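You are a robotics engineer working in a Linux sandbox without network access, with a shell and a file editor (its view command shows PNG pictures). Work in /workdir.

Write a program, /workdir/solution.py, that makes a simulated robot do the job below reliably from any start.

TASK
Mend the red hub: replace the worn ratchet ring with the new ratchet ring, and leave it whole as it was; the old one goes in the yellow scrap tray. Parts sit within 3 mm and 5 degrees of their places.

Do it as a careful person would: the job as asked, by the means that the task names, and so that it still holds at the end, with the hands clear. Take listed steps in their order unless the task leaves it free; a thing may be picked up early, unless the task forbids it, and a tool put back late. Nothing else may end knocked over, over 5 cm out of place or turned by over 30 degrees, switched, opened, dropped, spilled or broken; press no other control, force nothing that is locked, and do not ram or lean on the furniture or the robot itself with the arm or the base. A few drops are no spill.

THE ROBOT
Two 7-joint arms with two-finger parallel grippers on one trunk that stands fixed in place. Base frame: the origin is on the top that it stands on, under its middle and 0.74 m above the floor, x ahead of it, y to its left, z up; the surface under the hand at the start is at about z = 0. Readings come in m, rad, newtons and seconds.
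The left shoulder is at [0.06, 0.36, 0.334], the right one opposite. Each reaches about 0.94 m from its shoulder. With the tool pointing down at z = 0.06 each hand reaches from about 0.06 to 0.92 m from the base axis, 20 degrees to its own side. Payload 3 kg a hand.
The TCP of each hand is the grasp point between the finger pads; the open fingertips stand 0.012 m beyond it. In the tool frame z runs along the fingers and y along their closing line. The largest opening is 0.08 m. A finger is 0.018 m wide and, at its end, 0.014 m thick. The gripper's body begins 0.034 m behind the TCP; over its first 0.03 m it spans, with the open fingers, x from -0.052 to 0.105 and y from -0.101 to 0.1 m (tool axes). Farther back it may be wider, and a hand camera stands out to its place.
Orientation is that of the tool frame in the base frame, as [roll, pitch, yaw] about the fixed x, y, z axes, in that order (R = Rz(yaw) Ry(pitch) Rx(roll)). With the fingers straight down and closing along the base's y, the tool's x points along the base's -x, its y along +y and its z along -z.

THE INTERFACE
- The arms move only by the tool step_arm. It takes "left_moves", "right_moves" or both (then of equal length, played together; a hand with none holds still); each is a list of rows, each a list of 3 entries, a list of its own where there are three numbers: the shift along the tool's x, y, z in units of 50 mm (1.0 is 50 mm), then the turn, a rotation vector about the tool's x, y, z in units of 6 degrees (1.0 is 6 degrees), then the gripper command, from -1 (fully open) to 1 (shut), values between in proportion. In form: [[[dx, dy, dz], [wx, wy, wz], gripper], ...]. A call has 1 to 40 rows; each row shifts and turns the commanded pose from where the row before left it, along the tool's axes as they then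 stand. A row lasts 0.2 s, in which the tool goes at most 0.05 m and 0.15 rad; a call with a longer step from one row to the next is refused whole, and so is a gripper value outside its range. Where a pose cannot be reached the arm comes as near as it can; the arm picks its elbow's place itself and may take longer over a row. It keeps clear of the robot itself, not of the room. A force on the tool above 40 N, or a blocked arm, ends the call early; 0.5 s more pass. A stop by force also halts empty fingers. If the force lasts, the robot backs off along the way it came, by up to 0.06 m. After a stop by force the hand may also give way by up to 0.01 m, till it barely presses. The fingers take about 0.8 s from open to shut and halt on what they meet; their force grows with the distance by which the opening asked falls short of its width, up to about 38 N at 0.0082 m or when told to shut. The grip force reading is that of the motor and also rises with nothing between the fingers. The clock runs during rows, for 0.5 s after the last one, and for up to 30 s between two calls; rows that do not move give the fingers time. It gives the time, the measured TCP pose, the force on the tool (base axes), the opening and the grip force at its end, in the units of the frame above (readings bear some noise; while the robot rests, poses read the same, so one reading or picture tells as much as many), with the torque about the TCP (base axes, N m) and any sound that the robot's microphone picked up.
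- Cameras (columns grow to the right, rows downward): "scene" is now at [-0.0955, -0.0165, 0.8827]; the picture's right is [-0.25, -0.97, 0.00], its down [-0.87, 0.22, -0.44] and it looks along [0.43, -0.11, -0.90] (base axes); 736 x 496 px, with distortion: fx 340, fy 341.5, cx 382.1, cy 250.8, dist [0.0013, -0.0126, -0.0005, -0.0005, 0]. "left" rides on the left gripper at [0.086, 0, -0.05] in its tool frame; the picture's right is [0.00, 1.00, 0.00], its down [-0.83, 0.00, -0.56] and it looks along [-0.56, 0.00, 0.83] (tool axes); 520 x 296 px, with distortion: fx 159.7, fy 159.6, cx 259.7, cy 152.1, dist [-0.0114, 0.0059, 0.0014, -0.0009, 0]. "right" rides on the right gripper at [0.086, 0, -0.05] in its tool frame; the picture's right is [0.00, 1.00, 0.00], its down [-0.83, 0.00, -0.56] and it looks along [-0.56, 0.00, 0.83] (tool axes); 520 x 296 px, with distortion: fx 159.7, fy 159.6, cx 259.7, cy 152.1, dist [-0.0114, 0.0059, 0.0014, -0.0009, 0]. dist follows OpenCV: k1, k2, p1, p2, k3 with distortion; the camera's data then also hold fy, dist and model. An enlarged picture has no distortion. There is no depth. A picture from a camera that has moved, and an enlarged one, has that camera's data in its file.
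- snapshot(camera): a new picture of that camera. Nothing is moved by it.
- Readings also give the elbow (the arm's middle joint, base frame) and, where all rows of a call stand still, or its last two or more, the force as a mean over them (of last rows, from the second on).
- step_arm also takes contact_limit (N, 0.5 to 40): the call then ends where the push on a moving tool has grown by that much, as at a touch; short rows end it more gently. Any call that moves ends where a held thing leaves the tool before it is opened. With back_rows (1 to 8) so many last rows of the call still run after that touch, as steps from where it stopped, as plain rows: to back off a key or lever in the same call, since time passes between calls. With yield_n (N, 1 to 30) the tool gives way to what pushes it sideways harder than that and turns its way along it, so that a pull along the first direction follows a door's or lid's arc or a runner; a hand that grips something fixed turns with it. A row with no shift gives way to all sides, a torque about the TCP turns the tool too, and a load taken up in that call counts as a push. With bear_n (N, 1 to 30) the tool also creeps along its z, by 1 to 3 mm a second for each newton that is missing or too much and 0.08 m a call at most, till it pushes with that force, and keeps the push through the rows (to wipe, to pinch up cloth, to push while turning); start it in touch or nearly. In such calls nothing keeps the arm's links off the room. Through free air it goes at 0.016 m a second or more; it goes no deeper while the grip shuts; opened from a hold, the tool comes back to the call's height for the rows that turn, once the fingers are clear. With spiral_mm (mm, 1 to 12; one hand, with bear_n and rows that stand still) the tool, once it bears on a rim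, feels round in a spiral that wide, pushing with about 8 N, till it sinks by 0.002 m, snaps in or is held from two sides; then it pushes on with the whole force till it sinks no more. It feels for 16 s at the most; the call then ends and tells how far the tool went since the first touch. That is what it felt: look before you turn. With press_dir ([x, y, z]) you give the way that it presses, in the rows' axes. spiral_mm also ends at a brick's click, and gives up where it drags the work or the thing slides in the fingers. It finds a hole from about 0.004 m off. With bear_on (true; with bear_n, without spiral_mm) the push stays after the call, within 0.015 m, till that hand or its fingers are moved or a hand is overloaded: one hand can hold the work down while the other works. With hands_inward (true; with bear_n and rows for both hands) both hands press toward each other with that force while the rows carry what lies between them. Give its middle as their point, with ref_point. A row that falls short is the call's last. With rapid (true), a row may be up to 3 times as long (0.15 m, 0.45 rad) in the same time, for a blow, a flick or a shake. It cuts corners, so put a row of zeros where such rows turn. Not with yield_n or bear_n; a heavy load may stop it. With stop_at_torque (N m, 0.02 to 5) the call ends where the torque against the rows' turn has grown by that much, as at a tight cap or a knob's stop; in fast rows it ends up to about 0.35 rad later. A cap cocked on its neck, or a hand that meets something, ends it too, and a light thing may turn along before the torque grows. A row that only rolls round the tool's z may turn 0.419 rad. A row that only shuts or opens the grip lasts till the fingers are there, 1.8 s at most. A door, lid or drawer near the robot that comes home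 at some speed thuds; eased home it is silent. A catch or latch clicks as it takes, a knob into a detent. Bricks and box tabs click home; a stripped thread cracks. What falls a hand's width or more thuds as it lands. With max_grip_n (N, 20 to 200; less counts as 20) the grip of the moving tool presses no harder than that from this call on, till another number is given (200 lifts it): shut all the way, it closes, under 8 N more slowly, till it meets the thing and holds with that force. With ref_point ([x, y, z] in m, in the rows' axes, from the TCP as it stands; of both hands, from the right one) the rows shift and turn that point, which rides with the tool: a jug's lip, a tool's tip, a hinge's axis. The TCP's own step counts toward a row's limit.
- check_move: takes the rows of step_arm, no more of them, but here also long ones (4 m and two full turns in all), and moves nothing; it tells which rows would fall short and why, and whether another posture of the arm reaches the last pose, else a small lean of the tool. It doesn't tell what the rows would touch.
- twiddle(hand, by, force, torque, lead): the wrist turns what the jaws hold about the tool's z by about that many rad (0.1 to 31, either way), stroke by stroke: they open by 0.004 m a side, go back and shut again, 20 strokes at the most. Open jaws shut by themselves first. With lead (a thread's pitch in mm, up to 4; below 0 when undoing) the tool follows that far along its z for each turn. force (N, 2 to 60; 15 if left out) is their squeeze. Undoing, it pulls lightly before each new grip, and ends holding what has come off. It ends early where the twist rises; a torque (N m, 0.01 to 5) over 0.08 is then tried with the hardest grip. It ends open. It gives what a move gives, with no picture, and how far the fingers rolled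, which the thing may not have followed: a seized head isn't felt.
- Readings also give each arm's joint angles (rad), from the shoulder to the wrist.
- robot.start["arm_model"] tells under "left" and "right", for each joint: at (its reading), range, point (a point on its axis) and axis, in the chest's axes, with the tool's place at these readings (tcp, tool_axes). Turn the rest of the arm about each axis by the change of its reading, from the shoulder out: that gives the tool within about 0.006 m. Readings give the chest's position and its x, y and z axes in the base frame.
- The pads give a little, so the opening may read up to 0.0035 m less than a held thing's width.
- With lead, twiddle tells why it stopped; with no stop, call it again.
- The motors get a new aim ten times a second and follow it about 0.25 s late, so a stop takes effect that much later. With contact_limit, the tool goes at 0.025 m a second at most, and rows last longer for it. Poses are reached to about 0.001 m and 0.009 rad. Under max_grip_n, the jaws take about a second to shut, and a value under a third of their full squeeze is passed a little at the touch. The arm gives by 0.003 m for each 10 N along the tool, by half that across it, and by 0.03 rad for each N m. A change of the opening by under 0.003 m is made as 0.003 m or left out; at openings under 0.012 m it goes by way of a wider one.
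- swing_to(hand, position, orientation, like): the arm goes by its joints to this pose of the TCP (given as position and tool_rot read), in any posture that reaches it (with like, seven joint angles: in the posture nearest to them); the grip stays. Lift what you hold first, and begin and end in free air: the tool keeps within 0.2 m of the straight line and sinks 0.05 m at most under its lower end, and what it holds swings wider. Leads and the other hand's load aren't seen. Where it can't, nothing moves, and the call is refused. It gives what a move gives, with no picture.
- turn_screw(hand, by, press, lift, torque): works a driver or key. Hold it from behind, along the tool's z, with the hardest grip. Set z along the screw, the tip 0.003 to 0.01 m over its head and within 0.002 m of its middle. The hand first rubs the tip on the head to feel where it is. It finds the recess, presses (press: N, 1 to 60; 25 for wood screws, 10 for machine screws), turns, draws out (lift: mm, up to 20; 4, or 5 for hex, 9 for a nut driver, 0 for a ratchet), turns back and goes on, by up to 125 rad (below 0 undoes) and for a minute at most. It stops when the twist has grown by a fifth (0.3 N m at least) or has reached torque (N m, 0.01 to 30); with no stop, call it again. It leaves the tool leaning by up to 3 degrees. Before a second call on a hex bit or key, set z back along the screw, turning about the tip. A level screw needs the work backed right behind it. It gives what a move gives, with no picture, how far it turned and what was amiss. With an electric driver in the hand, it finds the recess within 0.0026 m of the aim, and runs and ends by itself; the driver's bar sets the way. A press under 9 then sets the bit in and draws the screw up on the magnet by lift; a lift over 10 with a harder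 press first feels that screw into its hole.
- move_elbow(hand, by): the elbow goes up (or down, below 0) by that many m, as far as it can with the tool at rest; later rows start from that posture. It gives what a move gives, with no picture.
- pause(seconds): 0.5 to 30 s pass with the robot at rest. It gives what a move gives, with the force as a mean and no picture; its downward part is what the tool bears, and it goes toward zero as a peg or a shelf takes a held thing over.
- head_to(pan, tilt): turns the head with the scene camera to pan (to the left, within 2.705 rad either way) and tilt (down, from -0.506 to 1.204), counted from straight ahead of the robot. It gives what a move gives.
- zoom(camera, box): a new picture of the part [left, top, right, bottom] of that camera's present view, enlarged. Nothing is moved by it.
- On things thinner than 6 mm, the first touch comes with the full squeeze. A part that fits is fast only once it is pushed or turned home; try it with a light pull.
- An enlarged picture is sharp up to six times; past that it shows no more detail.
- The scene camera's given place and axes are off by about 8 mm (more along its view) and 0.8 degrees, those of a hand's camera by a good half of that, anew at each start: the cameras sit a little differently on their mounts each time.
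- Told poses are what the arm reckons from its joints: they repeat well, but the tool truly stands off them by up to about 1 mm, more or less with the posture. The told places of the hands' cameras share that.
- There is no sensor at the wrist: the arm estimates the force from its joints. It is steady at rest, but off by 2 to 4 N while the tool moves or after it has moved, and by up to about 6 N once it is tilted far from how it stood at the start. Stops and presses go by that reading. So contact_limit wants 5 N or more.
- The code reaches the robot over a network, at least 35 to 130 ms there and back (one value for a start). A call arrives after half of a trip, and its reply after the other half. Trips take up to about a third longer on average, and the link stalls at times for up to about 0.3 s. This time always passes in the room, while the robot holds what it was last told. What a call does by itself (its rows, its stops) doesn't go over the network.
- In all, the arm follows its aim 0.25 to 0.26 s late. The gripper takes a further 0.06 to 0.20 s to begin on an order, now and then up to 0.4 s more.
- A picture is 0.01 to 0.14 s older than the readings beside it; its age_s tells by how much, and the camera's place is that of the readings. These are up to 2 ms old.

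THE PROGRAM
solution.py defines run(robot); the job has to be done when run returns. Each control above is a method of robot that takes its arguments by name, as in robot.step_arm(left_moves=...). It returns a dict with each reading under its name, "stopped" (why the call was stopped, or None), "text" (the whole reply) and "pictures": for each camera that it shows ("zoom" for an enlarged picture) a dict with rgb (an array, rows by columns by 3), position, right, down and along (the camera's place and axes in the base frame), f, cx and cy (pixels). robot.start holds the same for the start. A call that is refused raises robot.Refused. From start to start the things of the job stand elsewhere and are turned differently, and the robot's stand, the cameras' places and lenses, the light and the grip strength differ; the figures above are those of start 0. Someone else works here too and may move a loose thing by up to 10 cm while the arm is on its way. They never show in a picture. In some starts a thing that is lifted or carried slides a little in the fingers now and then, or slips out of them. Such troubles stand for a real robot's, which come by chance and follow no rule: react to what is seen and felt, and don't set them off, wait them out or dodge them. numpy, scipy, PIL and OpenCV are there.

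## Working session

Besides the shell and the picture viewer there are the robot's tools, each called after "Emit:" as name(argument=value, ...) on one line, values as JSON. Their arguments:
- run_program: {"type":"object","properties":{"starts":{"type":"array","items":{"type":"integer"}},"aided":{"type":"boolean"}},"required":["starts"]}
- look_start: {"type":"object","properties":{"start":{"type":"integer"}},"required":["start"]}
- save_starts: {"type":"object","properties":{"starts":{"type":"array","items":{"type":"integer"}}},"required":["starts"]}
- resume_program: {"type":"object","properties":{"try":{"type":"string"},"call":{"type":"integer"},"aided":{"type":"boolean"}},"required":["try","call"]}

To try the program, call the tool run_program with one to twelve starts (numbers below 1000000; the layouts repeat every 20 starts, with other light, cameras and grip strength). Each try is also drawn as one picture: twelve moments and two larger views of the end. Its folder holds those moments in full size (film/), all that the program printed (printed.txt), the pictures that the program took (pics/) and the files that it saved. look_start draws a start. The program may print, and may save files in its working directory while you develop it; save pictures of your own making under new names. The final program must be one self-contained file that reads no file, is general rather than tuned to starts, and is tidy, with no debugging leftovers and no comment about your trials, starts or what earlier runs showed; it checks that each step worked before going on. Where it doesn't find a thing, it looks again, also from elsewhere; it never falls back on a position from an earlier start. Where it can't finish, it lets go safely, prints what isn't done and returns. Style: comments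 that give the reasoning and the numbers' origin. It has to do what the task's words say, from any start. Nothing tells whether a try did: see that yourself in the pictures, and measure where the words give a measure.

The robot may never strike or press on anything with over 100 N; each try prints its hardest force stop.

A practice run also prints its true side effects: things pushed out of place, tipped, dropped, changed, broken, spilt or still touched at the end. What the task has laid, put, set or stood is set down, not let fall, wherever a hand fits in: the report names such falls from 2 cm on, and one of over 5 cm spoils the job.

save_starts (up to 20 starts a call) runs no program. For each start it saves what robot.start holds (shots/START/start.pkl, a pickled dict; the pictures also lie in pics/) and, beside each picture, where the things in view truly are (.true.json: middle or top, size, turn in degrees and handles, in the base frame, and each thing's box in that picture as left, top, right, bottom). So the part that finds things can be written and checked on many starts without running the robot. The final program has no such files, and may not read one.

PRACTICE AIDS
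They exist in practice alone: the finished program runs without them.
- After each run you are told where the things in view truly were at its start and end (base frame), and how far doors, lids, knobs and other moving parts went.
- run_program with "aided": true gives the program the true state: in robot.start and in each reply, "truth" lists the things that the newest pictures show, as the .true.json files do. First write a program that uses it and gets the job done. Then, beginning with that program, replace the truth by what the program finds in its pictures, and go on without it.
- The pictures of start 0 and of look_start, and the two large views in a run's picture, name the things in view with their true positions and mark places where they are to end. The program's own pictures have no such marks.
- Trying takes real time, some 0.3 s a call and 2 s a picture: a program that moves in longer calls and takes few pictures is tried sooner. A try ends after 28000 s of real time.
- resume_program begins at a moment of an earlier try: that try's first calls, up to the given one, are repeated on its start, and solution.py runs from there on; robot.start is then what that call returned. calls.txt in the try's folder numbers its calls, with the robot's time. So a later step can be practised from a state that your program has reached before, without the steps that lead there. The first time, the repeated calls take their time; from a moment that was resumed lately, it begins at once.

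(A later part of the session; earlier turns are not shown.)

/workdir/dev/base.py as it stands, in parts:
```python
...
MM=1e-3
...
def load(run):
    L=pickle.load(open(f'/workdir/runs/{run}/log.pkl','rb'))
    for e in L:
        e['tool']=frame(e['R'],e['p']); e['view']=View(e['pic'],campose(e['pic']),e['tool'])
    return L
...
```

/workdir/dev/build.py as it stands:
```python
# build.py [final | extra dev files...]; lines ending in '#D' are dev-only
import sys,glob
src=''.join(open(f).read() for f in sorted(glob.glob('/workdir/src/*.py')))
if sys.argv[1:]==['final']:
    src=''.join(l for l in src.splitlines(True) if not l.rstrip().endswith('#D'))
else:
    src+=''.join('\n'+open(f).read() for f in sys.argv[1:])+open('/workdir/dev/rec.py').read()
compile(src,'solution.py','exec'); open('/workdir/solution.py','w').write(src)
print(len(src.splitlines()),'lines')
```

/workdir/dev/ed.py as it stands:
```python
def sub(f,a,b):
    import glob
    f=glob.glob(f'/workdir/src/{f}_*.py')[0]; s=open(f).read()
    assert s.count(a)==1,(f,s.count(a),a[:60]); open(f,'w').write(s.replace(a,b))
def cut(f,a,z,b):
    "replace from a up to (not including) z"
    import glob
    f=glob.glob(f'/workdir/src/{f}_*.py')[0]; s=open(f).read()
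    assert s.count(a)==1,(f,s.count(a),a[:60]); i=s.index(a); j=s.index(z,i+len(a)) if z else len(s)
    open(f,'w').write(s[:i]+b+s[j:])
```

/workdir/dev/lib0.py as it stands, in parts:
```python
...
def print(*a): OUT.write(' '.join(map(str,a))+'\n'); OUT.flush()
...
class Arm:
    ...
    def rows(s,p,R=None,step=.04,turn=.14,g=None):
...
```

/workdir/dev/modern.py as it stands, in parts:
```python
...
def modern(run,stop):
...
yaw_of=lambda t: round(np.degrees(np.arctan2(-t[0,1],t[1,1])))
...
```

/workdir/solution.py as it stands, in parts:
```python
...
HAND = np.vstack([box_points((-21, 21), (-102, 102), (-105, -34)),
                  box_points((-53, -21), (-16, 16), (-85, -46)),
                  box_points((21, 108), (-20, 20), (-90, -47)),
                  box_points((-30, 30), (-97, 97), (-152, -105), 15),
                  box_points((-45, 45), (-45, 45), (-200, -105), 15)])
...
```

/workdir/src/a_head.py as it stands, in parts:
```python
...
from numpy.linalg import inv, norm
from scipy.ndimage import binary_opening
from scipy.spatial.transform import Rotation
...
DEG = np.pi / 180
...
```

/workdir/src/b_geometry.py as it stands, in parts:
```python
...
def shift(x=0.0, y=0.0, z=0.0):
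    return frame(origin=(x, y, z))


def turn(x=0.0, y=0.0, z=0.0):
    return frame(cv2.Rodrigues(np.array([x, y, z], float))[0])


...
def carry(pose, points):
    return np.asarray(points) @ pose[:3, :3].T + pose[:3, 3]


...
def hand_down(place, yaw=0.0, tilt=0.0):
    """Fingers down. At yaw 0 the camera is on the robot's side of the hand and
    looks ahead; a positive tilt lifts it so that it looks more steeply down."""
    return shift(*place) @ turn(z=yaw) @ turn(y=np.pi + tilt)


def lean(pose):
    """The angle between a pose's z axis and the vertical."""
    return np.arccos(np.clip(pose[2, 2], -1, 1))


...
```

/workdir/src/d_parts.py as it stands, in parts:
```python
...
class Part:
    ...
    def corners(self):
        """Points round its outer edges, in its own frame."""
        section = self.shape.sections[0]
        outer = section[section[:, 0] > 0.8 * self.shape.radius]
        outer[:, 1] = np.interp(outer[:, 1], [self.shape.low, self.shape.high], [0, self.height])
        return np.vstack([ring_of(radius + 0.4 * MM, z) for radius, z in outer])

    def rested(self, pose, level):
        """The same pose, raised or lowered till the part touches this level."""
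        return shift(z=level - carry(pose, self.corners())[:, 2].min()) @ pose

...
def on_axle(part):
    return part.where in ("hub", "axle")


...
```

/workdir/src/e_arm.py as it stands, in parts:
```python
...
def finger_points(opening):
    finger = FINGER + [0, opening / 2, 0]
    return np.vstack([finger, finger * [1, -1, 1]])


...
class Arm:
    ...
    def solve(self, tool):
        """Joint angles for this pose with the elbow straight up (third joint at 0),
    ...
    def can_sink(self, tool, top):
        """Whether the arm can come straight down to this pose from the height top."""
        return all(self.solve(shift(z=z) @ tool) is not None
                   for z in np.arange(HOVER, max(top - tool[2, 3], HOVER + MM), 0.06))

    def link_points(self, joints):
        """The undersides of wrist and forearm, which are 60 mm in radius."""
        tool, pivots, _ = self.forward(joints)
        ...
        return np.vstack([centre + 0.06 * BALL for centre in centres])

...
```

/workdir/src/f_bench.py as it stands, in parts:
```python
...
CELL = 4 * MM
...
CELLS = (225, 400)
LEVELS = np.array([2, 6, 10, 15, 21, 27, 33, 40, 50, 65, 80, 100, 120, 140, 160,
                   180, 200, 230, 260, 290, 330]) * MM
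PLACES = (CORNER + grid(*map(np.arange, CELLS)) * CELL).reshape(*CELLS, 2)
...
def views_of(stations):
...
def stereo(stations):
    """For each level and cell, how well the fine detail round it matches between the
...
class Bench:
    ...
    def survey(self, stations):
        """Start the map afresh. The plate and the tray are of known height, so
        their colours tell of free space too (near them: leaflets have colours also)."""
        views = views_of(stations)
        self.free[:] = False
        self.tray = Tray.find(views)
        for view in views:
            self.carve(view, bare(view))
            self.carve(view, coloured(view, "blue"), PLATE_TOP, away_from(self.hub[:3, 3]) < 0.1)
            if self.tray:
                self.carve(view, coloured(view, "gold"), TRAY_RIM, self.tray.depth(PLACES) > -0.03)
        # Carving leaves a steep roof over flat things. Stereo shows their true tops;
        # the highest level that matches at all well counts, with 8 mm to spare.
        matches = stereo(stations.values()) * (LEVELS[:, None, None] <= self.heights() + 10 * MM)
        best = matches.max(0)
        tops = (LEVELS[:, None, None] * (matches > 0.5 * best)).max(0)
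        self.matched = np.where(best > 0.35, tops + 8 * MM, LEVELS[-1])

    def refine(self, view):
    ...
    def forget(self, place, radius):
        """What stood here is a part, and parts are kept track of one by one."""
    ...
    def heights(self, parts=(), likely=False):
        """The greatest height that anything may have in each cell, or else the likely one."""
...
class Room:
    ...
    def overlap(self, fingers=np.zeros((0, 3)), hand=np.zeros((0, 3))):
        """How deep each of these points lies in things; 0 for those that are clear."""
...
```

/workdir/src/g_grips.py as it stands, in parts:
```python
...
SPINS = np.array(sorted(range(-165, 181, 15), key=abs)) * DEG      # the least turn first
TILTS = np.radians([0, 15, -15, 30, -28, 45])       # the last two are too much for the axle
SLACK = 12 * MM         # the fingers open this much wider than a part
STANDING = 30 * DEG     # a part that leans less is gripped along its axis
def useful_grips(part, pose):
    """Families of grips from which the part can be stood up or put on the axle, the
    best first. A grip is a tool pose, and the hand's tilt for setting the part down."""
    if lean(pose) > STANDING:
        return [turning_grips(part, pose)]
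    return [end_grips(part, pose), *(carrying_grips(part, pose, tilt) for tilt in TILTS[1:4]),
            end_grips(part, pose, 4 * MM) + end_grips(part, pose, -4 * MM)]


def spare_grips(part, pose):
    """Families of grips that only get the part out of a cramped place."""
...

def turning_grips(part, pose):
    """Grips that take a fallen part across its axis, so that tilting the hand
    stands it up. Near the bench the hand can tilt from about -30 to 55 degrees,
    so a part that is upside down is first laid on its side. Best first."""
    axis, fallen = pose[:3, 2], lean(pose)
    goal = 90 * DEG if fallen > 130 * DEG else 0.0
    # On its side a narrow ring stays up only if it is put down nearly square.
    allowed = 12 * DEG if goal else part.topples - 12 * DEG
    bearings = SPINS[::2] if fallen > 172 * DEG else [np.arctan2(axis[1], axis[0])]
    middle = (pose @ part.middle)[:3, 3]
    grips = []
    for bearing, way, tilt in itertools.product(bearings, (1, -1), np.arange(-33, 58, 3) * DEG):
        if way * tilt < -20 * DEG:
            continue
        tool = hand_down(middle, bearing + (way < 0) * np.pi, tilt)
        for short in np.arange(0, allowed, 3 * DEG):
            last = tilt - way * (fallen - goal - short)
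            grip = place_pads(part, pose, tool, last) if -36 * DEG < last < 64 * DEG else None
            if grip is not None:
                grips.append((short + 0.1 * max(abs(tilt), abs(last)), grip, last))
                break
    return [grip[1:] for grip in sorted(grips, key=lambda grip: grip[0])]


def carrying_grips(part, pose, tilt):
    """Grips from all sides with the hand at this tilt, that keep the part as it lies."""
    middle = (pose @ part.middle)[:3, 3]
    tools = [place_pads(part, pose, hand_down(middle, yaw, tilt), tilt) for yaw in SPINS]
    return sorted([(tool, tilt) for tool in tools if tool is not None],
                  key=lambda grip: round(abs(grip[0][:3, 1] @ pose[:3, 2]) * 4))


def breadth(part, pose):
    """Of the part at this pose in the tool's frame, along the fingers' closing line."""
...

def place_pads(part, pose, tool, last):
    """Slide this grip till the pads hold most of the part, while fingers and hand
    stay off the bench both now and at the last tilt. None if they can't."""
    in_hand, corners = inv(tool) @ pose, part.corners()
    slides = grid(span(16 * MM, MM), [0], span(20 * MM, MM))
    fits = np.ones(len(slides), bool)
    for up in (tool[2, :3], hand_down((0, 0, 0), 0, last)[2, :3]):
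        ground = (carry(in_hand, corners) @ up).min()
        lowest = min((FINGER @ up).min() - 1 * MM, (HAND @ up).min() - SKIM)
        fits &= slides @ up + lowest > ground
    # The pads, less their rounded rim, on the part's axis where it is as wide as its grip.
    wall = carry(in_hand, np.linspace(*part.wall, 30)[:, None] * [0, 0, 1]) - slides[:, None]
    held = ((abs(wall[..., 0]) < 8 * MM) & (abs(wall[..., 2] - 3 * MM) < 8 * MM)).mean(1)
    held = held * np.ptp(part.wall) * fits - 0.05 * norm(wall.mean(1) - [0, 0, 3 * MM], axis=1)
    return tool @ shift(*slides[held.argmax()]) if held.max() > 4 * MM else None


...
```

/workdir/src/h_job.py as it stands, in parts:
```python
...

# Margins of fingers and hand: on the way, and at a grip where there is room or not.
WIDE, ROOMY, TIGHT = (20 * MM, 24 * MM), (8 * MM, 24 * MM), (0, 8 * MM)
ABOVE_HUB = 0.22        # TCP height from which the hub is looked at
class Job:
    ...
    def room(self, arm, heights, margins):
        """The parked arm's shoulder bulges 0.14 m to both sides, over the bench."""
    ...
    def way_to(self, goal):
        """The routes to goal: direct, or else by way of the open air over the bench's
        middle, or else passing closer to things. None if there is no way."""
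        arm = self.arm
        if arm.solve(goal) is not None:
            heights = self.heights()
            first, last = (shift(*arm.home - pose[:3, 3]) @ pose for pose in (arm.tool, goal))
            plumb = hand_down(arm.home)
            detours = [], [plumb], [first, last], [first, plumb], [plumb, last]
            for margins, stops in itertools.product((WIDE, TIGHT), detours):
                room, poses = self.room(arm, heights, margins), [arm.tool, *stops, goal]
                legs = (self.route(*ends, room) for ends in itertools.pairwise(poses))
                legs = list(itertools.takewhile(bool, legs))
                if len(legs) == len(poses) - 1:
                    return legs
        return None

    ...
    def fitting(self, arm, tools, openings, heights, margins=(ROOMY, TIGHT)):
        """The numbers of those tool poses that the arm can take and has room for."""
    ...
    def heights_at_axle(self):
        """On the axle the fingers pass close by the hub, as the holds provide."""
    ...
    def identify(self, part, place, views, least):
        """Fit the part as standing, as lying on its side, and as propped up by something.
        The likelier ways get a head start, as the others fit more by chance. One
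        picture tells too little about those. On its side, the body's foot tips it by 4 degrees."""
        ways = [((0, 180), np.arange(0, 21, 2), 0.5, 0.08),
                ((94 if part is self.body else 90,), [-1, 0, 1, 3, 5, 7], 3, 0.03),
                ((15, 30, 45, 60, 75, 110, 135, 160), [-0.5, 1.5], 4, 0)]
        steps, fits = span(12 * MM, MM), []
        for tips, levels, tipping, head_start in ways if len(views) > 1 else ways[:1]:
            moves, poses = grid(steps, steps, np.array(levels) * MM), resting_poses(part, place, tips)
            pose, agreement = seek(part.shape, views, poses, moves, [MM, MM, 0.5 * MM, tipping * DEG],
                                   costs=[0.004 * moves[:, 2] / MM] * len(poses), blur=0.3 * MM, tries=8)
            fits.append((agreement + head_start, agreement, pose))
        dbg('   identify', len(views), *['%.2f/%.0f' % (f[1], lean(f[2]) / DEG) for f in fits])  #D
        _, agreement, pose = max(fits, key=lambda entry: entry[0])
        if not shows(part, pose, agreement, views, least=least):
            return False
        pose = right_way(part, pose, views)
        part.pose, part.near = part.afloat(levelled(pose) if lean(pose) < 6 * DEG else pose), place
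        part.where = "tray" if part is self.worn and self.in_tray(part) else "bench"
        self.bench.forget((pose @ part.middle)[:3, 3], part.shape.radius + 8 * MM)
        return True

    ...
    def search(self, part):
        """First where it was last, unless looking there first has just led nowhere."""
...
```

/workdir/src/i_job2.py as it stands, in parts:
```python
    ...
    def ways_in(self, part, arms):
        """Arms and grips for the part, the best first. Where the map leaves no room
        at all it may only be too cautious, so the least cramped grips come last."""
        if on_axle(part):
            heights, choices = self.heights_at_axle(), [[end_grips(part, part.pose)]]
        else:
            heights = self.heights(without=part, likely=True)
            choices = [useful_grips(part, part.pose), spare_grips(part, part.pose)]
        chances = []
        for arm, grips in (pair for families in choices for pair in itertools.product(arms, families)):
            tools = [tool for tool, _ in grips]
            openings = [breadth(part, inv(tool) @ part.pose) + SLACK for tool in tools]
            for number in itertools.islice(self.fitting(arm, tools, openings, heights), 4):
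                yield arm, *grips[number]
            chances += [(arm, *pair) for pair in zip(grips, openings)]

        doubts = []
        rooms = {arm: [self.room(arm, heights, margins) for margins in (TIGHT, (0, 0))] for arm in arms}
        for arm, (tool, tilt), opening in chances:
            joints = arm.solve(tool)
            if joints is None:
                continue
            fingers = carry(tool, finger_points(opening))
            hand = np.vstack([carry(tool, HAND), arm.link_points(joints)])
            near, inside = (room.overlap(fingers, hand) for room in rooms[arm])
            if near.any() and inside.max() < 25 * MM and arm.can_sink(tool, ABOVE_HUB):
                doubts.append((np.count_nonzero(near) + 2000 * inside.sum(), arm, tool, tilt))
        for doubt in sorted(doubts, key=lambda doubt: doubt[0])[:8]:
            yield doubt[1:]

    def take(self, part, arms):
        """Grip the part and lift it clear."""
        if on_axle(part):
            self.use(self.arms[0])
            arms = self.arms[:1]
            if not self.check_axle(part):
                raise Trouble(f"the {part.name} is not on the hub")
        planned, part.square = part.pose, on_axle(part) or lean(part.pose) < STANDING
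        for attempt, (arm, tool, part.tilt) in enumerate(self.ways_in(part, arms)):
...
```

View /workdir/start0/pics/000_scene.png

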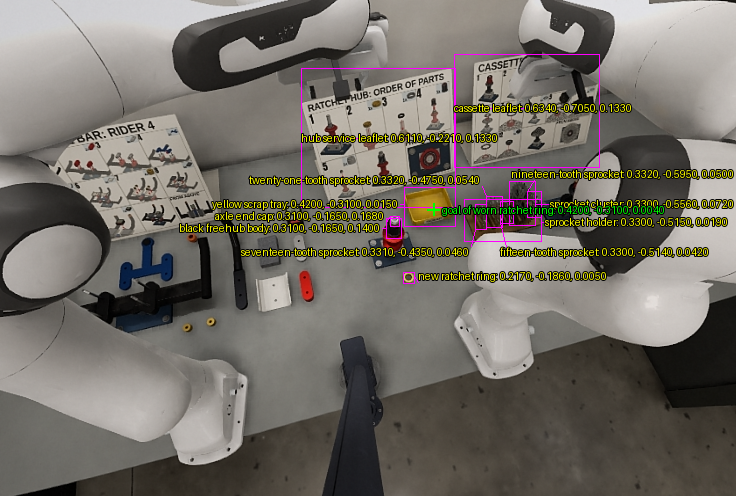

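```bash
cd /workdir && cat > dev/cramp.py <<'E'
exec(open('dev/modern.py').read())
import json,os,time,copy
def state(run,stop=135):
    G=globals(); G['dbg']=lambda *a:None
    job=modern(run,stop)
    for v in views_of(job.first_survey): v.__class__=View
    job.bench.survey(job.first_survey)
    for p in job.parts:
        if p.pose is not None and p.where=='bench': job.bench.forget(p.pose[:3,3],p.shape.radius+8*MM)
        p.pose=None; p.where='bench'
    return job
def truths(n):
    T={}
    for f in glob.glob(f'shots/{n%20}/pics/*.true.json'):
        d=json.load(open(f)); d=d if isinstance(d,list) else d.get('things',d)
        for t in d: T[t['name']]=t
    return T
def world(T):
    hub=np.array(T['axle end cap']['centre'][:2]) if 'axle end cap' in T else np.array(T['black freehub body']['centre'][:2])
    B=[('tray',hub+[.11,-.145],0,(.05,.065),.03),('plate',hub,0,(.045,.06),.01),('block',hub,0,(.02,.033),.04),('holder',hub+[.02,-.35],0,(.05,.105),.038),
       ('pads',hub+[.07,.255],0,(.045,.016),.012),('pads2',hub+[-.05,.255],0,(.045,.016),.02)]
    L=T['hub service leaflet']; B.append(('leaflet',np.array(L['centre'][:2]),(L['yaw']+90)*DEG,(.0965,.21),.265))
    def h(P):
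        out=np.zeros(len(P))
        for n,c,a,half,top in B:
            l=(P[:,:2]-c)@turn(z=a)[:2,:2]; d=(half-abs(l)).min(1)
            z=np.where(d>.003,.004,top) if n=='tray' else np.maximum((l[:,0]+half[0])/(2*half[0])*top,.004) if n=='leaflet' else top
            out=np.maximum(out,z*(d>0))
        r=norm(P[:,:2]-hub,axis=1); out=np.maximum(out,np.select([r<.0075,r<.02,r<.029],[.17,.12,.108],0))
        for sx in(-1,1):
            for sy in(-1,1): out=np.maximum(out,.015*(norm(P[:,:2]-hub-[sx*.033,sy*.048],axis=1)<.007))
        l=P[:,:2]-hub-[.02,-.35]; out=np.maximum(out,.1*((abs(l[:,0])<.04)&(abs(l[:,1])<.085)))
        return out
    return B,h,hub
def cases(job,B,h,hub,rng,per):
    kinds=[(job.body,94),(job.cap,90),(job.cap,0),(job.new,0),(job.new,180),(job.new,90)]
    for n,c,a,half,top in B:
        if n=='pads2': continue
        for p,tip in kinds:
            k=0
            for _ in range(300):
                side=0 if n=='leaflet' else rng.integers(4); nrm=np.array([[-1,0],[1,0],[0,1],[0,-1]][side],float); tan=nrm[::-1]
                R=turn(z=a)[:2,:2]; edge=c+R@(nrm*half+tan*half*rng.uniform(-1,1)); nrm=R@nrm
                if n not in('plate','block') and (nrm@(hub-edge)<0 or norm(edge-hub)>.3): continue
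                pose=turn(z=np.arctan2(nrm[1],nrm[0])+rng.choice([-1,1])*np.pi/2+rng.uniform(-.4,.4))@turn(y=tip*DEG)@inv(p.middle)
                pose=p.rested(pose,.01*(n=='block')); out=-(carry(pose,p.corners())[:,:2]@nrm).min()+rng.uniform(0,.004)
                pose=shift(*(edge+nrm*out))@pose; C=carry(pose,p.corners())
                if n=='block' and (h((pose@p.middle)[None,:3,3])[0]<.009): continue
                hh=h(C); hh[(norm(C[:,:2]-hub,axis=1)<.029)&(hh>.1)]=.01
                if (hh>C[:,2]+.001).any(): continue
                yield n,p,tip,pose
                k+=1
                if k==per: break
def trial(job,p,pose,h,most=14):
    free=job.bench.free.copy(); p.pose=pose; job.bench.forget((pose@p.middle)[:3,3],p.shape.radius+8*MM); res=[]
    for arm,tool,tilt in itertools.islice(job.ways_in(p,job.arms),most):
        op=breadth(p,inv(tool)@pose)+SLACK; F=carry(tool,finger_points(op)); Hh=np.vstack([carry(tool,HAND),arm.link_points(arm.solve(tool))])
        res.append((max((h(F)-F[:,2]).max(),(h(Hh)-Hh[:,2]).max()),yaw_of(tool),round(180-lean(tool)/DEG)))
        if res[-1][0]<min(2+len(res)-1,5)*MM: break
    job.bench.free=free; p.pose=None
    return res, bool(res) and res[-1][0]<min(2+len(res)-1,5)*MM
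if __name__=='__main__':
    R={}; t=time.time()
    for run in sys.argv[1:]:
        job=state(run); B,h,hub=world(truths(int(run.split('start')[1])))
        for n,p,tip,pose in cases(job,B,h,hub,np.random.default_rng(int(run.split('start')[1])),2):
            res,ok=trial(job,p,pose,h); R.setdefault(n,{}).setdefault(f'{p.name[-4:]}{tip}',[]).append(('%x'%len(res)) if ok else 'X' if res else '-')
    for n in R: print('%8s'%n,*[f'{k}:{"".join(v):6s}' for k,v in R[n].items()])
    A=[c for n in R for v in R[n].values() for c in v]; print(len(A),'none',A.count('-'),'blocked',A.count('X'),'first',A.count('1'),'time %.0f'%(time.time()-t))
E
python3 dev/cramp.py 022_start20 023_start28 022_start21 2>&1 | tail -12
```

```text
replay ends at 135 end
Traceback (most recent call last):
  File "/workdir/dev/cramp.py", line 65, in <module>
    job=state(run); B,h,hub=world(truths(int(run.split('start')[1])))
                                             ^^^^^^^^^
AttributeError: 'function' object has no attribute 'split'
```

```bash
cd /workdir && sed -i 's/for run in sys.argv/for rn in sys.argv/; s/job=state(run); B/job=state(rn); B/; s/int(run.split/int(rn.split/g' dev/cramp.py && python3 dev/cramp.py 022_start20 023_start28 022_start21 2>&1 | tail -12
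```

```text
replay ends at 135 end
replay ends at 135 end
replay ends at 135 end
    tray body94:1X111X  cap90:XX2131  cap0:-11X2- ring0:2211X1 ring180:-212XX ring90:11X11X
   plate body94:111111  cap90:2111-1  cap0:X12X31 ring0:1-1--3 ring180:11621X ring90:1111-1
   block body94:111221  cap90:------  cap0:------ ring0:------ ring180:------ ring90:------
  holder body94:11X13X  cap90:XXXXXX  cap0:X1X1X- ring0:11X1-X ring180:2XXXXX ring90:2711XX
    pads body94:111111  cap90:111113  cap0:111111 ring0:111111 ring180:211151 ring90:111111
 leaflet body94:--111-  cap90:X-1---  cap0:----X- ring0:--11-- ring180:------ ring90:1--1--
216 none 66 blocked 35 first 93 time 340
```

```bash
cd /workdir && python3 - <<'E'
exec(open('dev/ed.py').read())
sub('f','''        matches = stereo(stations.values()) * (LEVELS[:, None, None] <= self.heights() + 10 * MM)
        best = matches.max(0)
        tops = (LEVELS[:, None, None] * (matches > 0.5 * best)).max(0)
        self.matched = np.where(best > 0.35, tops + 8 * MM, LEVELS[-1])
''','''        carved = self.heights()
        matches = stereo(stations.values()) * (LEVELS[:, None, None] <= carved + 10 * MM)
        best = matches.max(0)
        tops = (LEVELS[:, None, None] * (matches > 0.5 * best)).max(0) + 8 * MM
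        # A plain patch has nothing to match. It is taken to rise gently from its border.
        away, border = distance_transform_edt((best < 0.35) | (carved == 0), CELL, return_indices=True)
        self.matched = np.where(away < 0.04, tops[tuple(border)] + away, LEVELS[-1])
''')
sub('a','from scipy.ndimage import binary_opening','from scipy.ndimage import binary_opening, distance_transform_edt')
sub('g','''TILTS = np.radians([0, 15, -15, 30, -28, 45])       # the last two are too much for the axle''','''TILTS = np.radians([0, 15, -15, 30, -28, 45, 55])   # the last three are too much for the axle''')
E
cat > dev/cr2.py <<'E'
__name__='x'; exec(open('dev/cramp.py').read()); __name__='__main__'
for rn in ['022_start20','023_start28','022_start21','023_start30','021_start34','022_start39']:
    job=state(rn); B,h,hub=world(truths(int(rn.split('start')[1])))
    H=job.heights(likely=True); Tr=h(PLACES.reshape(-1,2)).reshape(CELLS)
    n,c,a,half,top=B[-1]; l=(PLACES-c)@turn(z=a)[:2,:2]; d=l[...,0]+half[0]
    print(rn,*[('%d:'%k)+'/'.join('%.0f'%x for x in np.percentile((H-Tr)[(abs(l[...,1])<.19)&(abs(d-k*MM)<.003)]*1000,[2,50,95])) for k in(-8,-4,0,8,20,40,70,100,140)])
    job.robot=None; job.first_survey={}
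    for a in job.arms: a.robot=None; a.pad_views=[1]
    job.readings.pop('pictures',None)
    pickle.dump(job,open(f'/tmp/{rn}.pkl','wb'))
E
python3 dev/cr2.py | grep -v replay
```

```text
022_start20 -8:0/0/35 -4:0/35/48 0:17/35/48 8:10/30/41 20:6/29/43 40:-5/35/85 70:-1/49/58 100:16/28/195 140:94/137/141
023_start28 -8:0/0/29 -4:0/29/41 0:19/31/44 8:15/27/37 20:-1/22/44 40:-6/34/55 70:15/49/64 100:-6/20/32 140:95/137/141
022_start21 -8:0/29/48 -4:23/35/48 0:22/35/44 8:15/30/39 20:10/27/46 40:-4/52/76 70:10/34/54 100:-5/13/192 140:96/137/141
023_start30 -8:0/0/41 -4:0/35/45 0:23/35/48 8:18/31/38 20:14/21/46 40:-7/34/74 70:-23/35/68 100:-89/17/193 140:-135/138/138
021_start34 -8:0/0/41 -4:0/35/41 0:18/31/41 8:13/28/39 20:16/27/46 40:-6/36/74 70:2/15/40 100:-93/-2/77 140:-167/137/141
022_start39 -8:0/0/40 -4:0/29/41 0:14/31/44 8:8/29/40 20:15/31/159 40:-7/51/73 70:21/34/60 100:-89/17/31 140:-142/137/142
```

```bash
cd /workdir && cat > dev/cr3.py <<'E'
__name__='x'; exec(open('dev/cramp.py').read()); __name__='__main__'
dbg=lambda *a:None
exec(''.join(open(f).read() for f in sorted(glob.glob('/workdir/src/*.py'))))
D=[]
for rn in sys.argv[2:]:
    job=pickle.load(open(f'/tmp/{rn}.pkl','rb')); s=int(rn.split('start')[1]); B,h,hub=world(truths(s))
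    for n,p,tip,pose in cases(job,B,h,hub,np.random.default_rng(s),2):
        free=job.bench.free.copy(); p.pose=pose; job.bench.forget((pose@p.middle)[:3,3],p.shape.radius+8*MM)
        H=job.heights(without=p,likely=True); rows=[]; U=useful_grips(p,pose)
        if lean(pose)<STANDING: U=U[:-1]
        fams=U+spare_grips(p,pose)
        for ai,arm in enumerate(job.arms):
            rooms=[job.room(arm,H,m) for m in(ROOMY,(.004,.008),(0,0))]
            for fi,fam in enumerate(fams):
                turning=lean(pose)>STANDING and fi==0
                for gi,(t0,last) in enumerate(fam):
                    hand=carry(t0,HAND)
                    if rooms[2].overlap(hand=hand).max()>.07: continue
                    j=arm.solve(t0)
                    if j is None or not arm.can_sink(t0,ABOVE_HUB): continue
                    Lk=arm.link_points(j); op=breadth(p,inv(t0)@pose)+SLACK
                    for aside in (0,) if turning else (0,4,-4):
                        d=np.cross(t0[:3,1],[0,0,1])*aside*MM; F=carry(t0,finger_points(op))+d; Hh=hand+d
                        f=[]
                        for r in rooms:
                            for o in (r.overlap(F),r.overlap(hand=Hh),r.overlap(hand=Lk)): f+=[np.count_nonzero(o),o.sum(),o.max()]
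                        rows.append([ai,fi,fi>=len(U),gi,aside,yaw_of(t0),round(180-lean(t0)/DEG),(h(F)-F[:,2]).max(),(h(Hh)-Hh[:,2]).max(),(h(Lk)-Lk[:,2]).max(),abs(t0[:3,1]@pose[:3,2])]+f)
        job.bench.free=free; p.pose=None
        D.append((rn,n,p.name,tip,pose,np.array(rows,float).reshape(-1,38)))
pickle.dump(D,open(sys.argv[1],'wb'))
E
export OMP_NUM_THREADS=1 OPENBLAS_NUM_THREADS=1; (python3 dev/cr3.py /tmp/A.pkl 022_start20 023_start28 022_start21 & python3 dev/cr3.py /tmp/B.pkl 023_start30 021_start34 022_start39; wait); ls -la /tmp/?.pkl
```

```text
-rw-r--r-- 1 agent agent 14512696 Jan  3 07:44 /tmp/A.pkl
-rw-r--r-- 1 agent agent 16674921 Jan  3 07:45 /tmp/B.pkl
```

```bash
cd /workdir && cat > dev/cr4.py <<'E'
import pickle,numpy as np
D=pickle.load(open('/tmp/A.pkl','rb'))+pickle.load(open('/tmp/B.pkl','rb'))
N=['tray','plate','block','holder','pads','leaflet']
def ft(R,room,what,k): return R[:,11+room*9+'fhl'.index(what)*3+'nsm'.index(k)]
def ok(R): return R[:,7:10].max(1)<.002
print('possible',{n:sum(ok(d[5]).any() for d in D if d[1]==n) for n in N},len(D)/6)
print('poss, no aside',{n:sum((ok(d[5])&(d[5][:,4]==0)).any() for d in D if d[1]==n) for n in N})
def ev(name,cost,allow,pen=0,K=12):
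    res={n:[] for n in N}; link=0; spare=0
    for rn,n,pn,tip,pose,R in D:
        R=R[allow(R)] if len(R) else R; r=99
        if len(R):
            c=cost(R).copy()
            for k in range(min(K,len(R))):
                i=c.argmin()
                if R[i,7:10].max()<min(2+k,5)*.001: r=k+1; spare+=R[i,2]; break
                link+=R[i,9]>max(R[i,7:9].max(),0)
                dy=abs((R[:,5]-R[i,5]+90)%180-90); c+=pen*(dy<10); c[i]=1e9
        res[n].append(r)
    A=np.concatenate(list(res.values()))
    print('%-22s'%name,*['%s %d/%d/%d'%(n,*[(np.array(v)<=k).sum() for k in(1,4,K)]) for n,v in res.items()],'| all',*[(A<=k).sum() for k in(1,4,K)],'link',link,'spare',spare)
if __name__=='__main__':
    al=lambda f,h,l:(lambda R:(ft(R,2,'f','m')<f)&(ft(R,2,'h','m')<h)&(ft(R,2,'l','m')<l))
    tot=lambda R,r,k:ft(R,r,'f',k)+ft(R,r,'h',k)+ft(R,r,'l',k)
    pref=lambda R:.01*R[:,3]+R[:,1]+5*R[:,0]+5*R[:,2]+2*(R[:,4]!=0)
    ev('old-like',lambda R:tot(R,1,'n')+2000*tot(R,2,'s')+pref(R),al(.025,.025,.025))
    for lim in[(.05,.05,.025),(.06,.07,.025),(.06,.07,.001)]:
        ev(str(lim),lambda R:tot(R,1,'n')+2000*tot(R,2,'s')+pref(R),al(*lim))
    A=al(.06,.06,.025)
    ev('counts',lambda R:tot(R,0,'n')+tot(R,1,'n')+tot(R,2,'n')+pref(R),A)
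    ev('counts 1,3,9',lambda R:tot(R,0,'n')*.3+tot(R,1,'n')+3*tot(R,2,'n')+pref(R),A)
    ev('counts 0,1,3',lambda R:tot(R,1,'n')+3*tot(R,2,'n')+pref(R),A)
    ev('counts 0,1,3 pen',lambda R:tot(R,1,'n')+3*tot(R,2,'n')+pref(R),A,20)
    ev('counts 0,1,10',lambda R:tot(R,1,'n')+10*tot(R,2,'n')+pref(R),A)
    ev('counts 0,1,0',lambda R:tot(R,1,'n')+pref(R),A)
    ev('hand x5',lambda R:tot(R,1,'n')+3*tot(R,2,'n')+15*ft(R,2,'h','n')+50*ft(R,2,'l','n')+pref(R),A)
E
python3 dev/cr4.py
```

```text
possible {'tray': np.int64(66), 'plate': np.int64(67), 'block': np.int64(41), 'holder': np.int64(49), 'pads': np.int64(72), 'leaflet': np.int64(72)} 72.0
poss, no aside {'tray': np.int64(64), 'plate': np.int64(65), 'block': np.int64(28), 'holder': np.int64(37), 'pads': np.int64(72), 'leaflet': np.int64(72)}
old-like               tray 43/59/60 plate 60/65/66 block 19/28/30 holder 9/37/48 pads 71/72/72 leaflet 50/51/51 | all 252 312 327 link 4 spare 269.0
(0.05, 0.05, 0.025)    tray 42/59/60 plate 61/66/67 block 20/35/40 holder 9/35/48 pads 71/72/72 leaflet 71/72/72 | all 274 339 359 link 4 spare 293.0
(0.06, 0.07, 0.025)    tray 42/59/60 plate 61/66/67 block 20/35/40 holder 9/35/48 pads 71/72/72 leaflet 71/72/72 | all 274 339 359 link 4 spare 293.0
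(0.06, 0.07, 0.001)    tray 41/58/59 plate 61/66/67 block 20/35/40 holder 9/34/47 pads 71/72/72 leaflet 71/72/72 | all 273 337 357 link 0 spare 290.0
counts                 tray 28/48/56 plate 58/66/68 block 25/38/40 holder 13/30/46 pads 70/72/72 leaflet 68/72/72 | all 262 326 354 link 5 spare 293.0
counts 1,3,9           tray 39/56/60 plate 60/68/68 block 21/36/40 holder 12/33/46 pads 70/72/72 leaflet 69/72/72 | all 271 337 358 link 6 spare 293.0
counts 0,1,3           tray 42/56/61 plate 61/68/68 block 18/34/40 holder 9/31/46 pads 71/71/72 leaflet 70/72/72 | all 271 332 359 link 6 spare 293.0
counts 0,1,3 pen       tray 42/59/64 plate 61/66/68 block 18/34/40 holder 9/28/46 pads 71/72/72 leaflet 70/72/72 | all 271 331 362 link 6 spare 295.0
counts 0,1,10          tray 43/56/60 plate 61/67/68 block 15/32/40 holder 8/34/46 pads 71/72/72 leaflet 70/72/72 | all 268 333 358 link 6 spare 294.0
counts 0,1,0           tray 35/50/58 plate 58/67/68 block 24/34/40 holder 10/27/45 pads 69/71/72 leaflet 69/72/72 | all 265 321 355 link 6 spare 284.0
hand x5                tray 40/56/61 plate 61/67/68 block 21/37/40 holder 8/28/45 pads 71/71/72 leaflet 69/72/72 | all 270 331 358 link 0 spare 290.0
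```

```bash
cd /workdir && python3 - <<'E'
exec(open('dev/ed.py').read())
cut('g','''    return [end_grips(part, pose), *(carrying''','def turning_grips','''    return [end_grips(part, pose), *(carrying_grips(part, pose, tilt) for tilt in TILTS[1:4])]


def spare_grips(part, pose):
    """Families of grips that get the part out of a cramped place. The pads are
    18 mm wide, so they may take it a little off their middle."""
    return [[grip for aside in (0, 4 * MM, -4 * MM) for grip in carrying_grips(part, pose, tilt, aside)]
            for tilt in TILTS]


def end_grips(part, pose):
    """Grips along the part's axis, from above."""
    return [(pose @ hand_down((0, 0, part.hold), spin), 0.0) for spin in SPINS]


''')
sub('g','def carrying_grips(part, pose, tilt):','def carrying_grips(part, pose, tilt, aside=0.0):')
sub('g','hand_down(middle, yaw, tilt), tilt) for yaw','hand_down(middle, yaw, tilt), tilt, aside) for yaw')
sub('g','def place_pads(part, pose, tool, last):','def place_pads(part, pose, tool, last, aside=0.0):')
sub('g','norm(wall.mean(1) - [0, 0, 3 * MM], axis=1)','norm(wall.mean(1) - best, axis=1)')
sub('g','''    held = held * np.ptp''','''    best = [0, 0, 3 * MM] + aside * np.cross(tool[2, :3], [0, 1, 0])
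    held = held * np.ptp''')
cut('i','''            for number in itertools.islice(self.fitting(arm, tools, openings, heights), 4):''','    def take(','''            for number in itertools.islice(self.fitting(arm, tools, openings, heights, (ROOMY, SNUG)), 4):
                yield arm, *grips[number]
            chances += [(arm, *pair) for pair in zip(grips, openings)]

        doubts = {}
        rooms = {arm: [self.room(arm, heights, margins) for margins in (SNUG, (0, 0))] for arm in arms}
        for arm, (tool, tilt), opening in chances:
            fingers, hand = carry(tool, finger_points(opening)), carry(tool, HAND)
            near, inside = (room.overlap(fingers, hand) for room in rooms[arm])
            # The map is up to 50 mm too high. The hand feels a touch, but the forearm does not.
            joints = arm.solve(tool) if near.any() and inside.max() < 50 * MM else None
            if (joints is not None and not rooms[arm][1].overlap(hand=arm.link_points(joints)).any()
                    and arm.can_sink(tool, ABOVE_HUB)):
                doubt = np.count_nonzero(near) + 2 * inside.sum() / MM + 5.5 * arms.index(arm)
                doubts.setdefault(doubt, (arm, tool, tilt))
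        for doubt in sorted(doubts)[:12]:
            yield doubts[doubt]

''')
sub('h','''WIDE, ROOMY, TIGHT = (20 * MM, 24 * MM), (8 * MM, 24 * MM), (0, 8 * MM)''','''WIDE, ROOMY, SNUG, TIGHT = np.array([(20, 24), (8, 24), (4, 8), (0, 8)]) * MM''')
sub('h','''# Margins of fingers and hand: on the way, and at a grip where there is room or not.''','''# Margins of fingers and hand: on the way, and at a grip where there is more or less room.''')
E
python3 - <<'E'
s=open('/workdir/dev/cramp.py').read()
s=s.replace("job=state(rn); B","job=pickle.load(open(f'/tmp/{rn}.pkl','rb')); B").replace("    R={}; t=time.time()","    dbg=lambda *a:None; exec(''.join(open(f).read() for f in sorted(glob.glob('/workdir/src/*.py'))))\n    R={}; t=time.time()")
open('/workdir/dev/cramp.py','w').write(s)
E
export OMP_NUM_THREADS=1 OPENBLAS_NUM_THREADS=1; (python3 dev/cramp.py 022_start20 > /tmp/a.txt 2>&1 & python3 dev/cramp.py 023_start28 >/tmp/b.txt 2>&1; wait); cat /tmp/a.txt /tmp/b.txt
```

```text
    tray body94:11      cap90:X1      cap0:31     ring0:12     ring180:22     ring90:11    
   plate body94:11      cap90:11      cap0:21     ring0:1-     ring180:11     ring90:11    
   block body94:12      cap90:1-      cap0:X-     ring0:X-     ring180:X3     ring90:-1    
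  holder body94:11      cap90:X1      cap0:X3     ring0:4X     ring180:3X     ring90:22    
    pads body94:11      cap90:11      cap0:11     ring0:15     ring180:11     ring90:11    
 leaflet body94:11      cap90:21      cap0:11     ring0:11     ring180:13     ring90:11    
72 none 5 blocked 8 first 44 time 176
    tray body94:11      cap90:22      cap0:1X     ring0:11     ring180:12     ring90:X1    
   plate body94:11      cap90:11      cap0:2X     ring0:1X     ring180:61     ring90:11    
   block body94:12      cap90:XX      cap0:--     ring0:--     ring180:5-     ring90:1-    
  holder body94:X1      cap90:4X      cap0:X1     ring0:X1     ring180:XX     ring90:21    
    pads body94:11      cap90:11      cap0:11     ring0:11     ring180:11     ring90:11    
 leaflet body94:11      cap90:11      cap0:11     ring0:11     ring180:11     ring90:11    
72 none 6 blocked 12 first 45 time 189
```

```bash
cd /workdir && python3 - <<'E'
exec(open('dev/ed.py').read())
sub('i','''        if on_axle(part):
            heights, choices = self.heights_at_axle(), [[end_grips(part, part.pose)]]
''','''        pose = part.pose
        if on_axle(part):
            heights, choices = self.heights_at_axle(), [[end_grips(part, pose)]]
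''')
sub('i','choices = [useful_grips(part, part.pose), spare_grips(part, part.pose)]','choices = (kind(part, pose) for kind in (useful_grips, spare_grips))')
sub('i','openings = [breadth(part, inv(tool) @ part.pose) + SLACK','openings = [breadth(part, inv(tool) @ pose) + SLACK')
E
cat > dev/hi.py <<'E'
import glob,re,sys
for f in sorted(glob.glob(f'runs/{sys.argv[1]}*/out.txt')):
    out=[];cur=None
    for l in open(f):
        if l.startswith('   down') : 
            nm=l.split()[1][:3]
            if not cur or cur[0]!=nm or cur[3]: cur=[nm,0,0,False]; out.append(cur)
        m=re.search(r'^\s*(\d+) (\w+) (\w) [\d.]+ \[([^\]]*)\] \[[^\]]*\] ([\d.]+)',l)
        if l.startswith('   in hand') and cur: cur[3]=True
        if m and cur and not cur[3]: cur[1]=max(cur[1],float(m.group(4).split(',')[2])); cur[2]+=m.group(2)=='swing'; side=m.group(3)
    hub=re.search(r'whole hub [\d.]+ \[([^\]]*)\]',open(f).read()).group(1).split()
    print(f[5:-8],side,'%.2f %.3f'%(float(hub[0]),float(hub[1])),*['%s %.2f/%d'%tuple(o[:3]) for o in out[:7]])
E
python3 dev/hi.py '02[123]'
```

```text
021_start33 l 0.31 -0.215 end 0.23/2 fre 0.24/1 spr 0.23/2 wor 0.30/4
021_start34 l 0.31 -0.115 end 0.23/2 fre 0.31/3 spr 0.23/2 wor 0.23/3
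021_start35 r 0.31 -0.265 end 0.23/1 fre 0.24/2 spr 0.31/3 wor 0.48/39
021_start37 r 0.31 -0.266 end 0.23/2 fre 0.23/1 spr 0.23/3 wor 0.23/2 wor 0.33/3
022_start20 l 0.31 -0.166 end 0.23/2 fre 0.23/1 spr 0.23/2 wor 0.24/3
022_start21 l 0.26 -0.215 end 0.23/2 fre 0.24/2 spr 0.23/2 wor 0.23/3
022_start22 r 0.31 0.035 end 0.23/2 fre 0.24/2 spr 0.23/2 wor 0.23/2
022_start23 l 0.31 -0.215 end 0.31/2 fre 0.42/23 spr 0.22/1 wor 0.23/3 fre 0.17/1 fre 0.21/3 fre 0.38/4
022_start24 l 0.26 -0.215 end 0.23/2 fre 0.23/1 spr 0.23/2 wor 0.24/3
022_start26 l 0.31 -0.215 end 0.23/2 fre 0.32/2 spr 0.23/2 wor 0.23/3
022_start38 r 0.31 0.035 end 0.23/2 fre 0.24/2 spr 0.31/2 wor 0.31/2
022_start39 l 0.26 -0.015 end 0.23/1 fre 0.24/2 spr 0.23/3 wor 0.24/2
023_start25 r 0.26 0.085 end 0.23/2 fre 0.24/3 spr 0.23/2 wor 0.23/2
023_start27 r 0.31 0.035 end 0.23/2 fre 0.43/22 spr 0.22/1 wor 0.23/2 fre 0.13/1 fre 0.42/31 fre 0.19/2
023_start28 l 0.31 -0.215 end 0.23/1 fre 0.24/2 spr 0.23/3 wor 0.23/3
023_start29 l 0.31 -0.215 end 0.31/1 fre 0.24/2 spr 0.41/21 wor 0.23/3
023_start30 l 0.31 -0.115 end 0.33/2 fre 0.31/3 spr 0.23/2 wor 0.23/3
023_start31 r 0.31 0.035 end 0.23/2 fre 0.24/2 spr 0.22/1 wor 0.23/2 fre 0.42/28 fre 0.42/26
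023_start32 l 0.31 -0.116 end 0.23/2 fre 0.32/1 spr 0.23/2 wor 0.32/3
023_start36 l 0.31 -0.165 end 0.23/2 fre 0.24/2 spr 0.22/1 wor 0.23/3
```

```bash
cd /workdir && python3 - <<'E'
exec(open('dev/ed.py').read())
cut('h','''            heights = self.heights()
            first, last = (shift(*arm.home''','''            for margins, stops in''','''            heights, detours = self.heights(), [[]]
            for z in (ABOVE_HUB, arm.home[2]):      # no higher than need be
                stop = np.r_[arm.home[:2], z]
                first, last = (shift(*stop - pose[:3, 3]) @ pose for pose in (arm.tool, goal))
                plumb = hand_down(stop)
                detours += [plumb], [first, last], [first, plumb], [plumb, last]
''')
sub('h','[-1, 0, 1, 3, 5, 7], 3, 0.03)','[-1, 0, 1, 3, 5, 7, 9.5], 3, 0.03)')
sub('h','[-0.5, 1.5], 4, 0)]','[-0.5, 1.5, 9.5], 4, 0)]')
E
python3 dev/build.py dev/drop.py
```

```text
1985 lines
```

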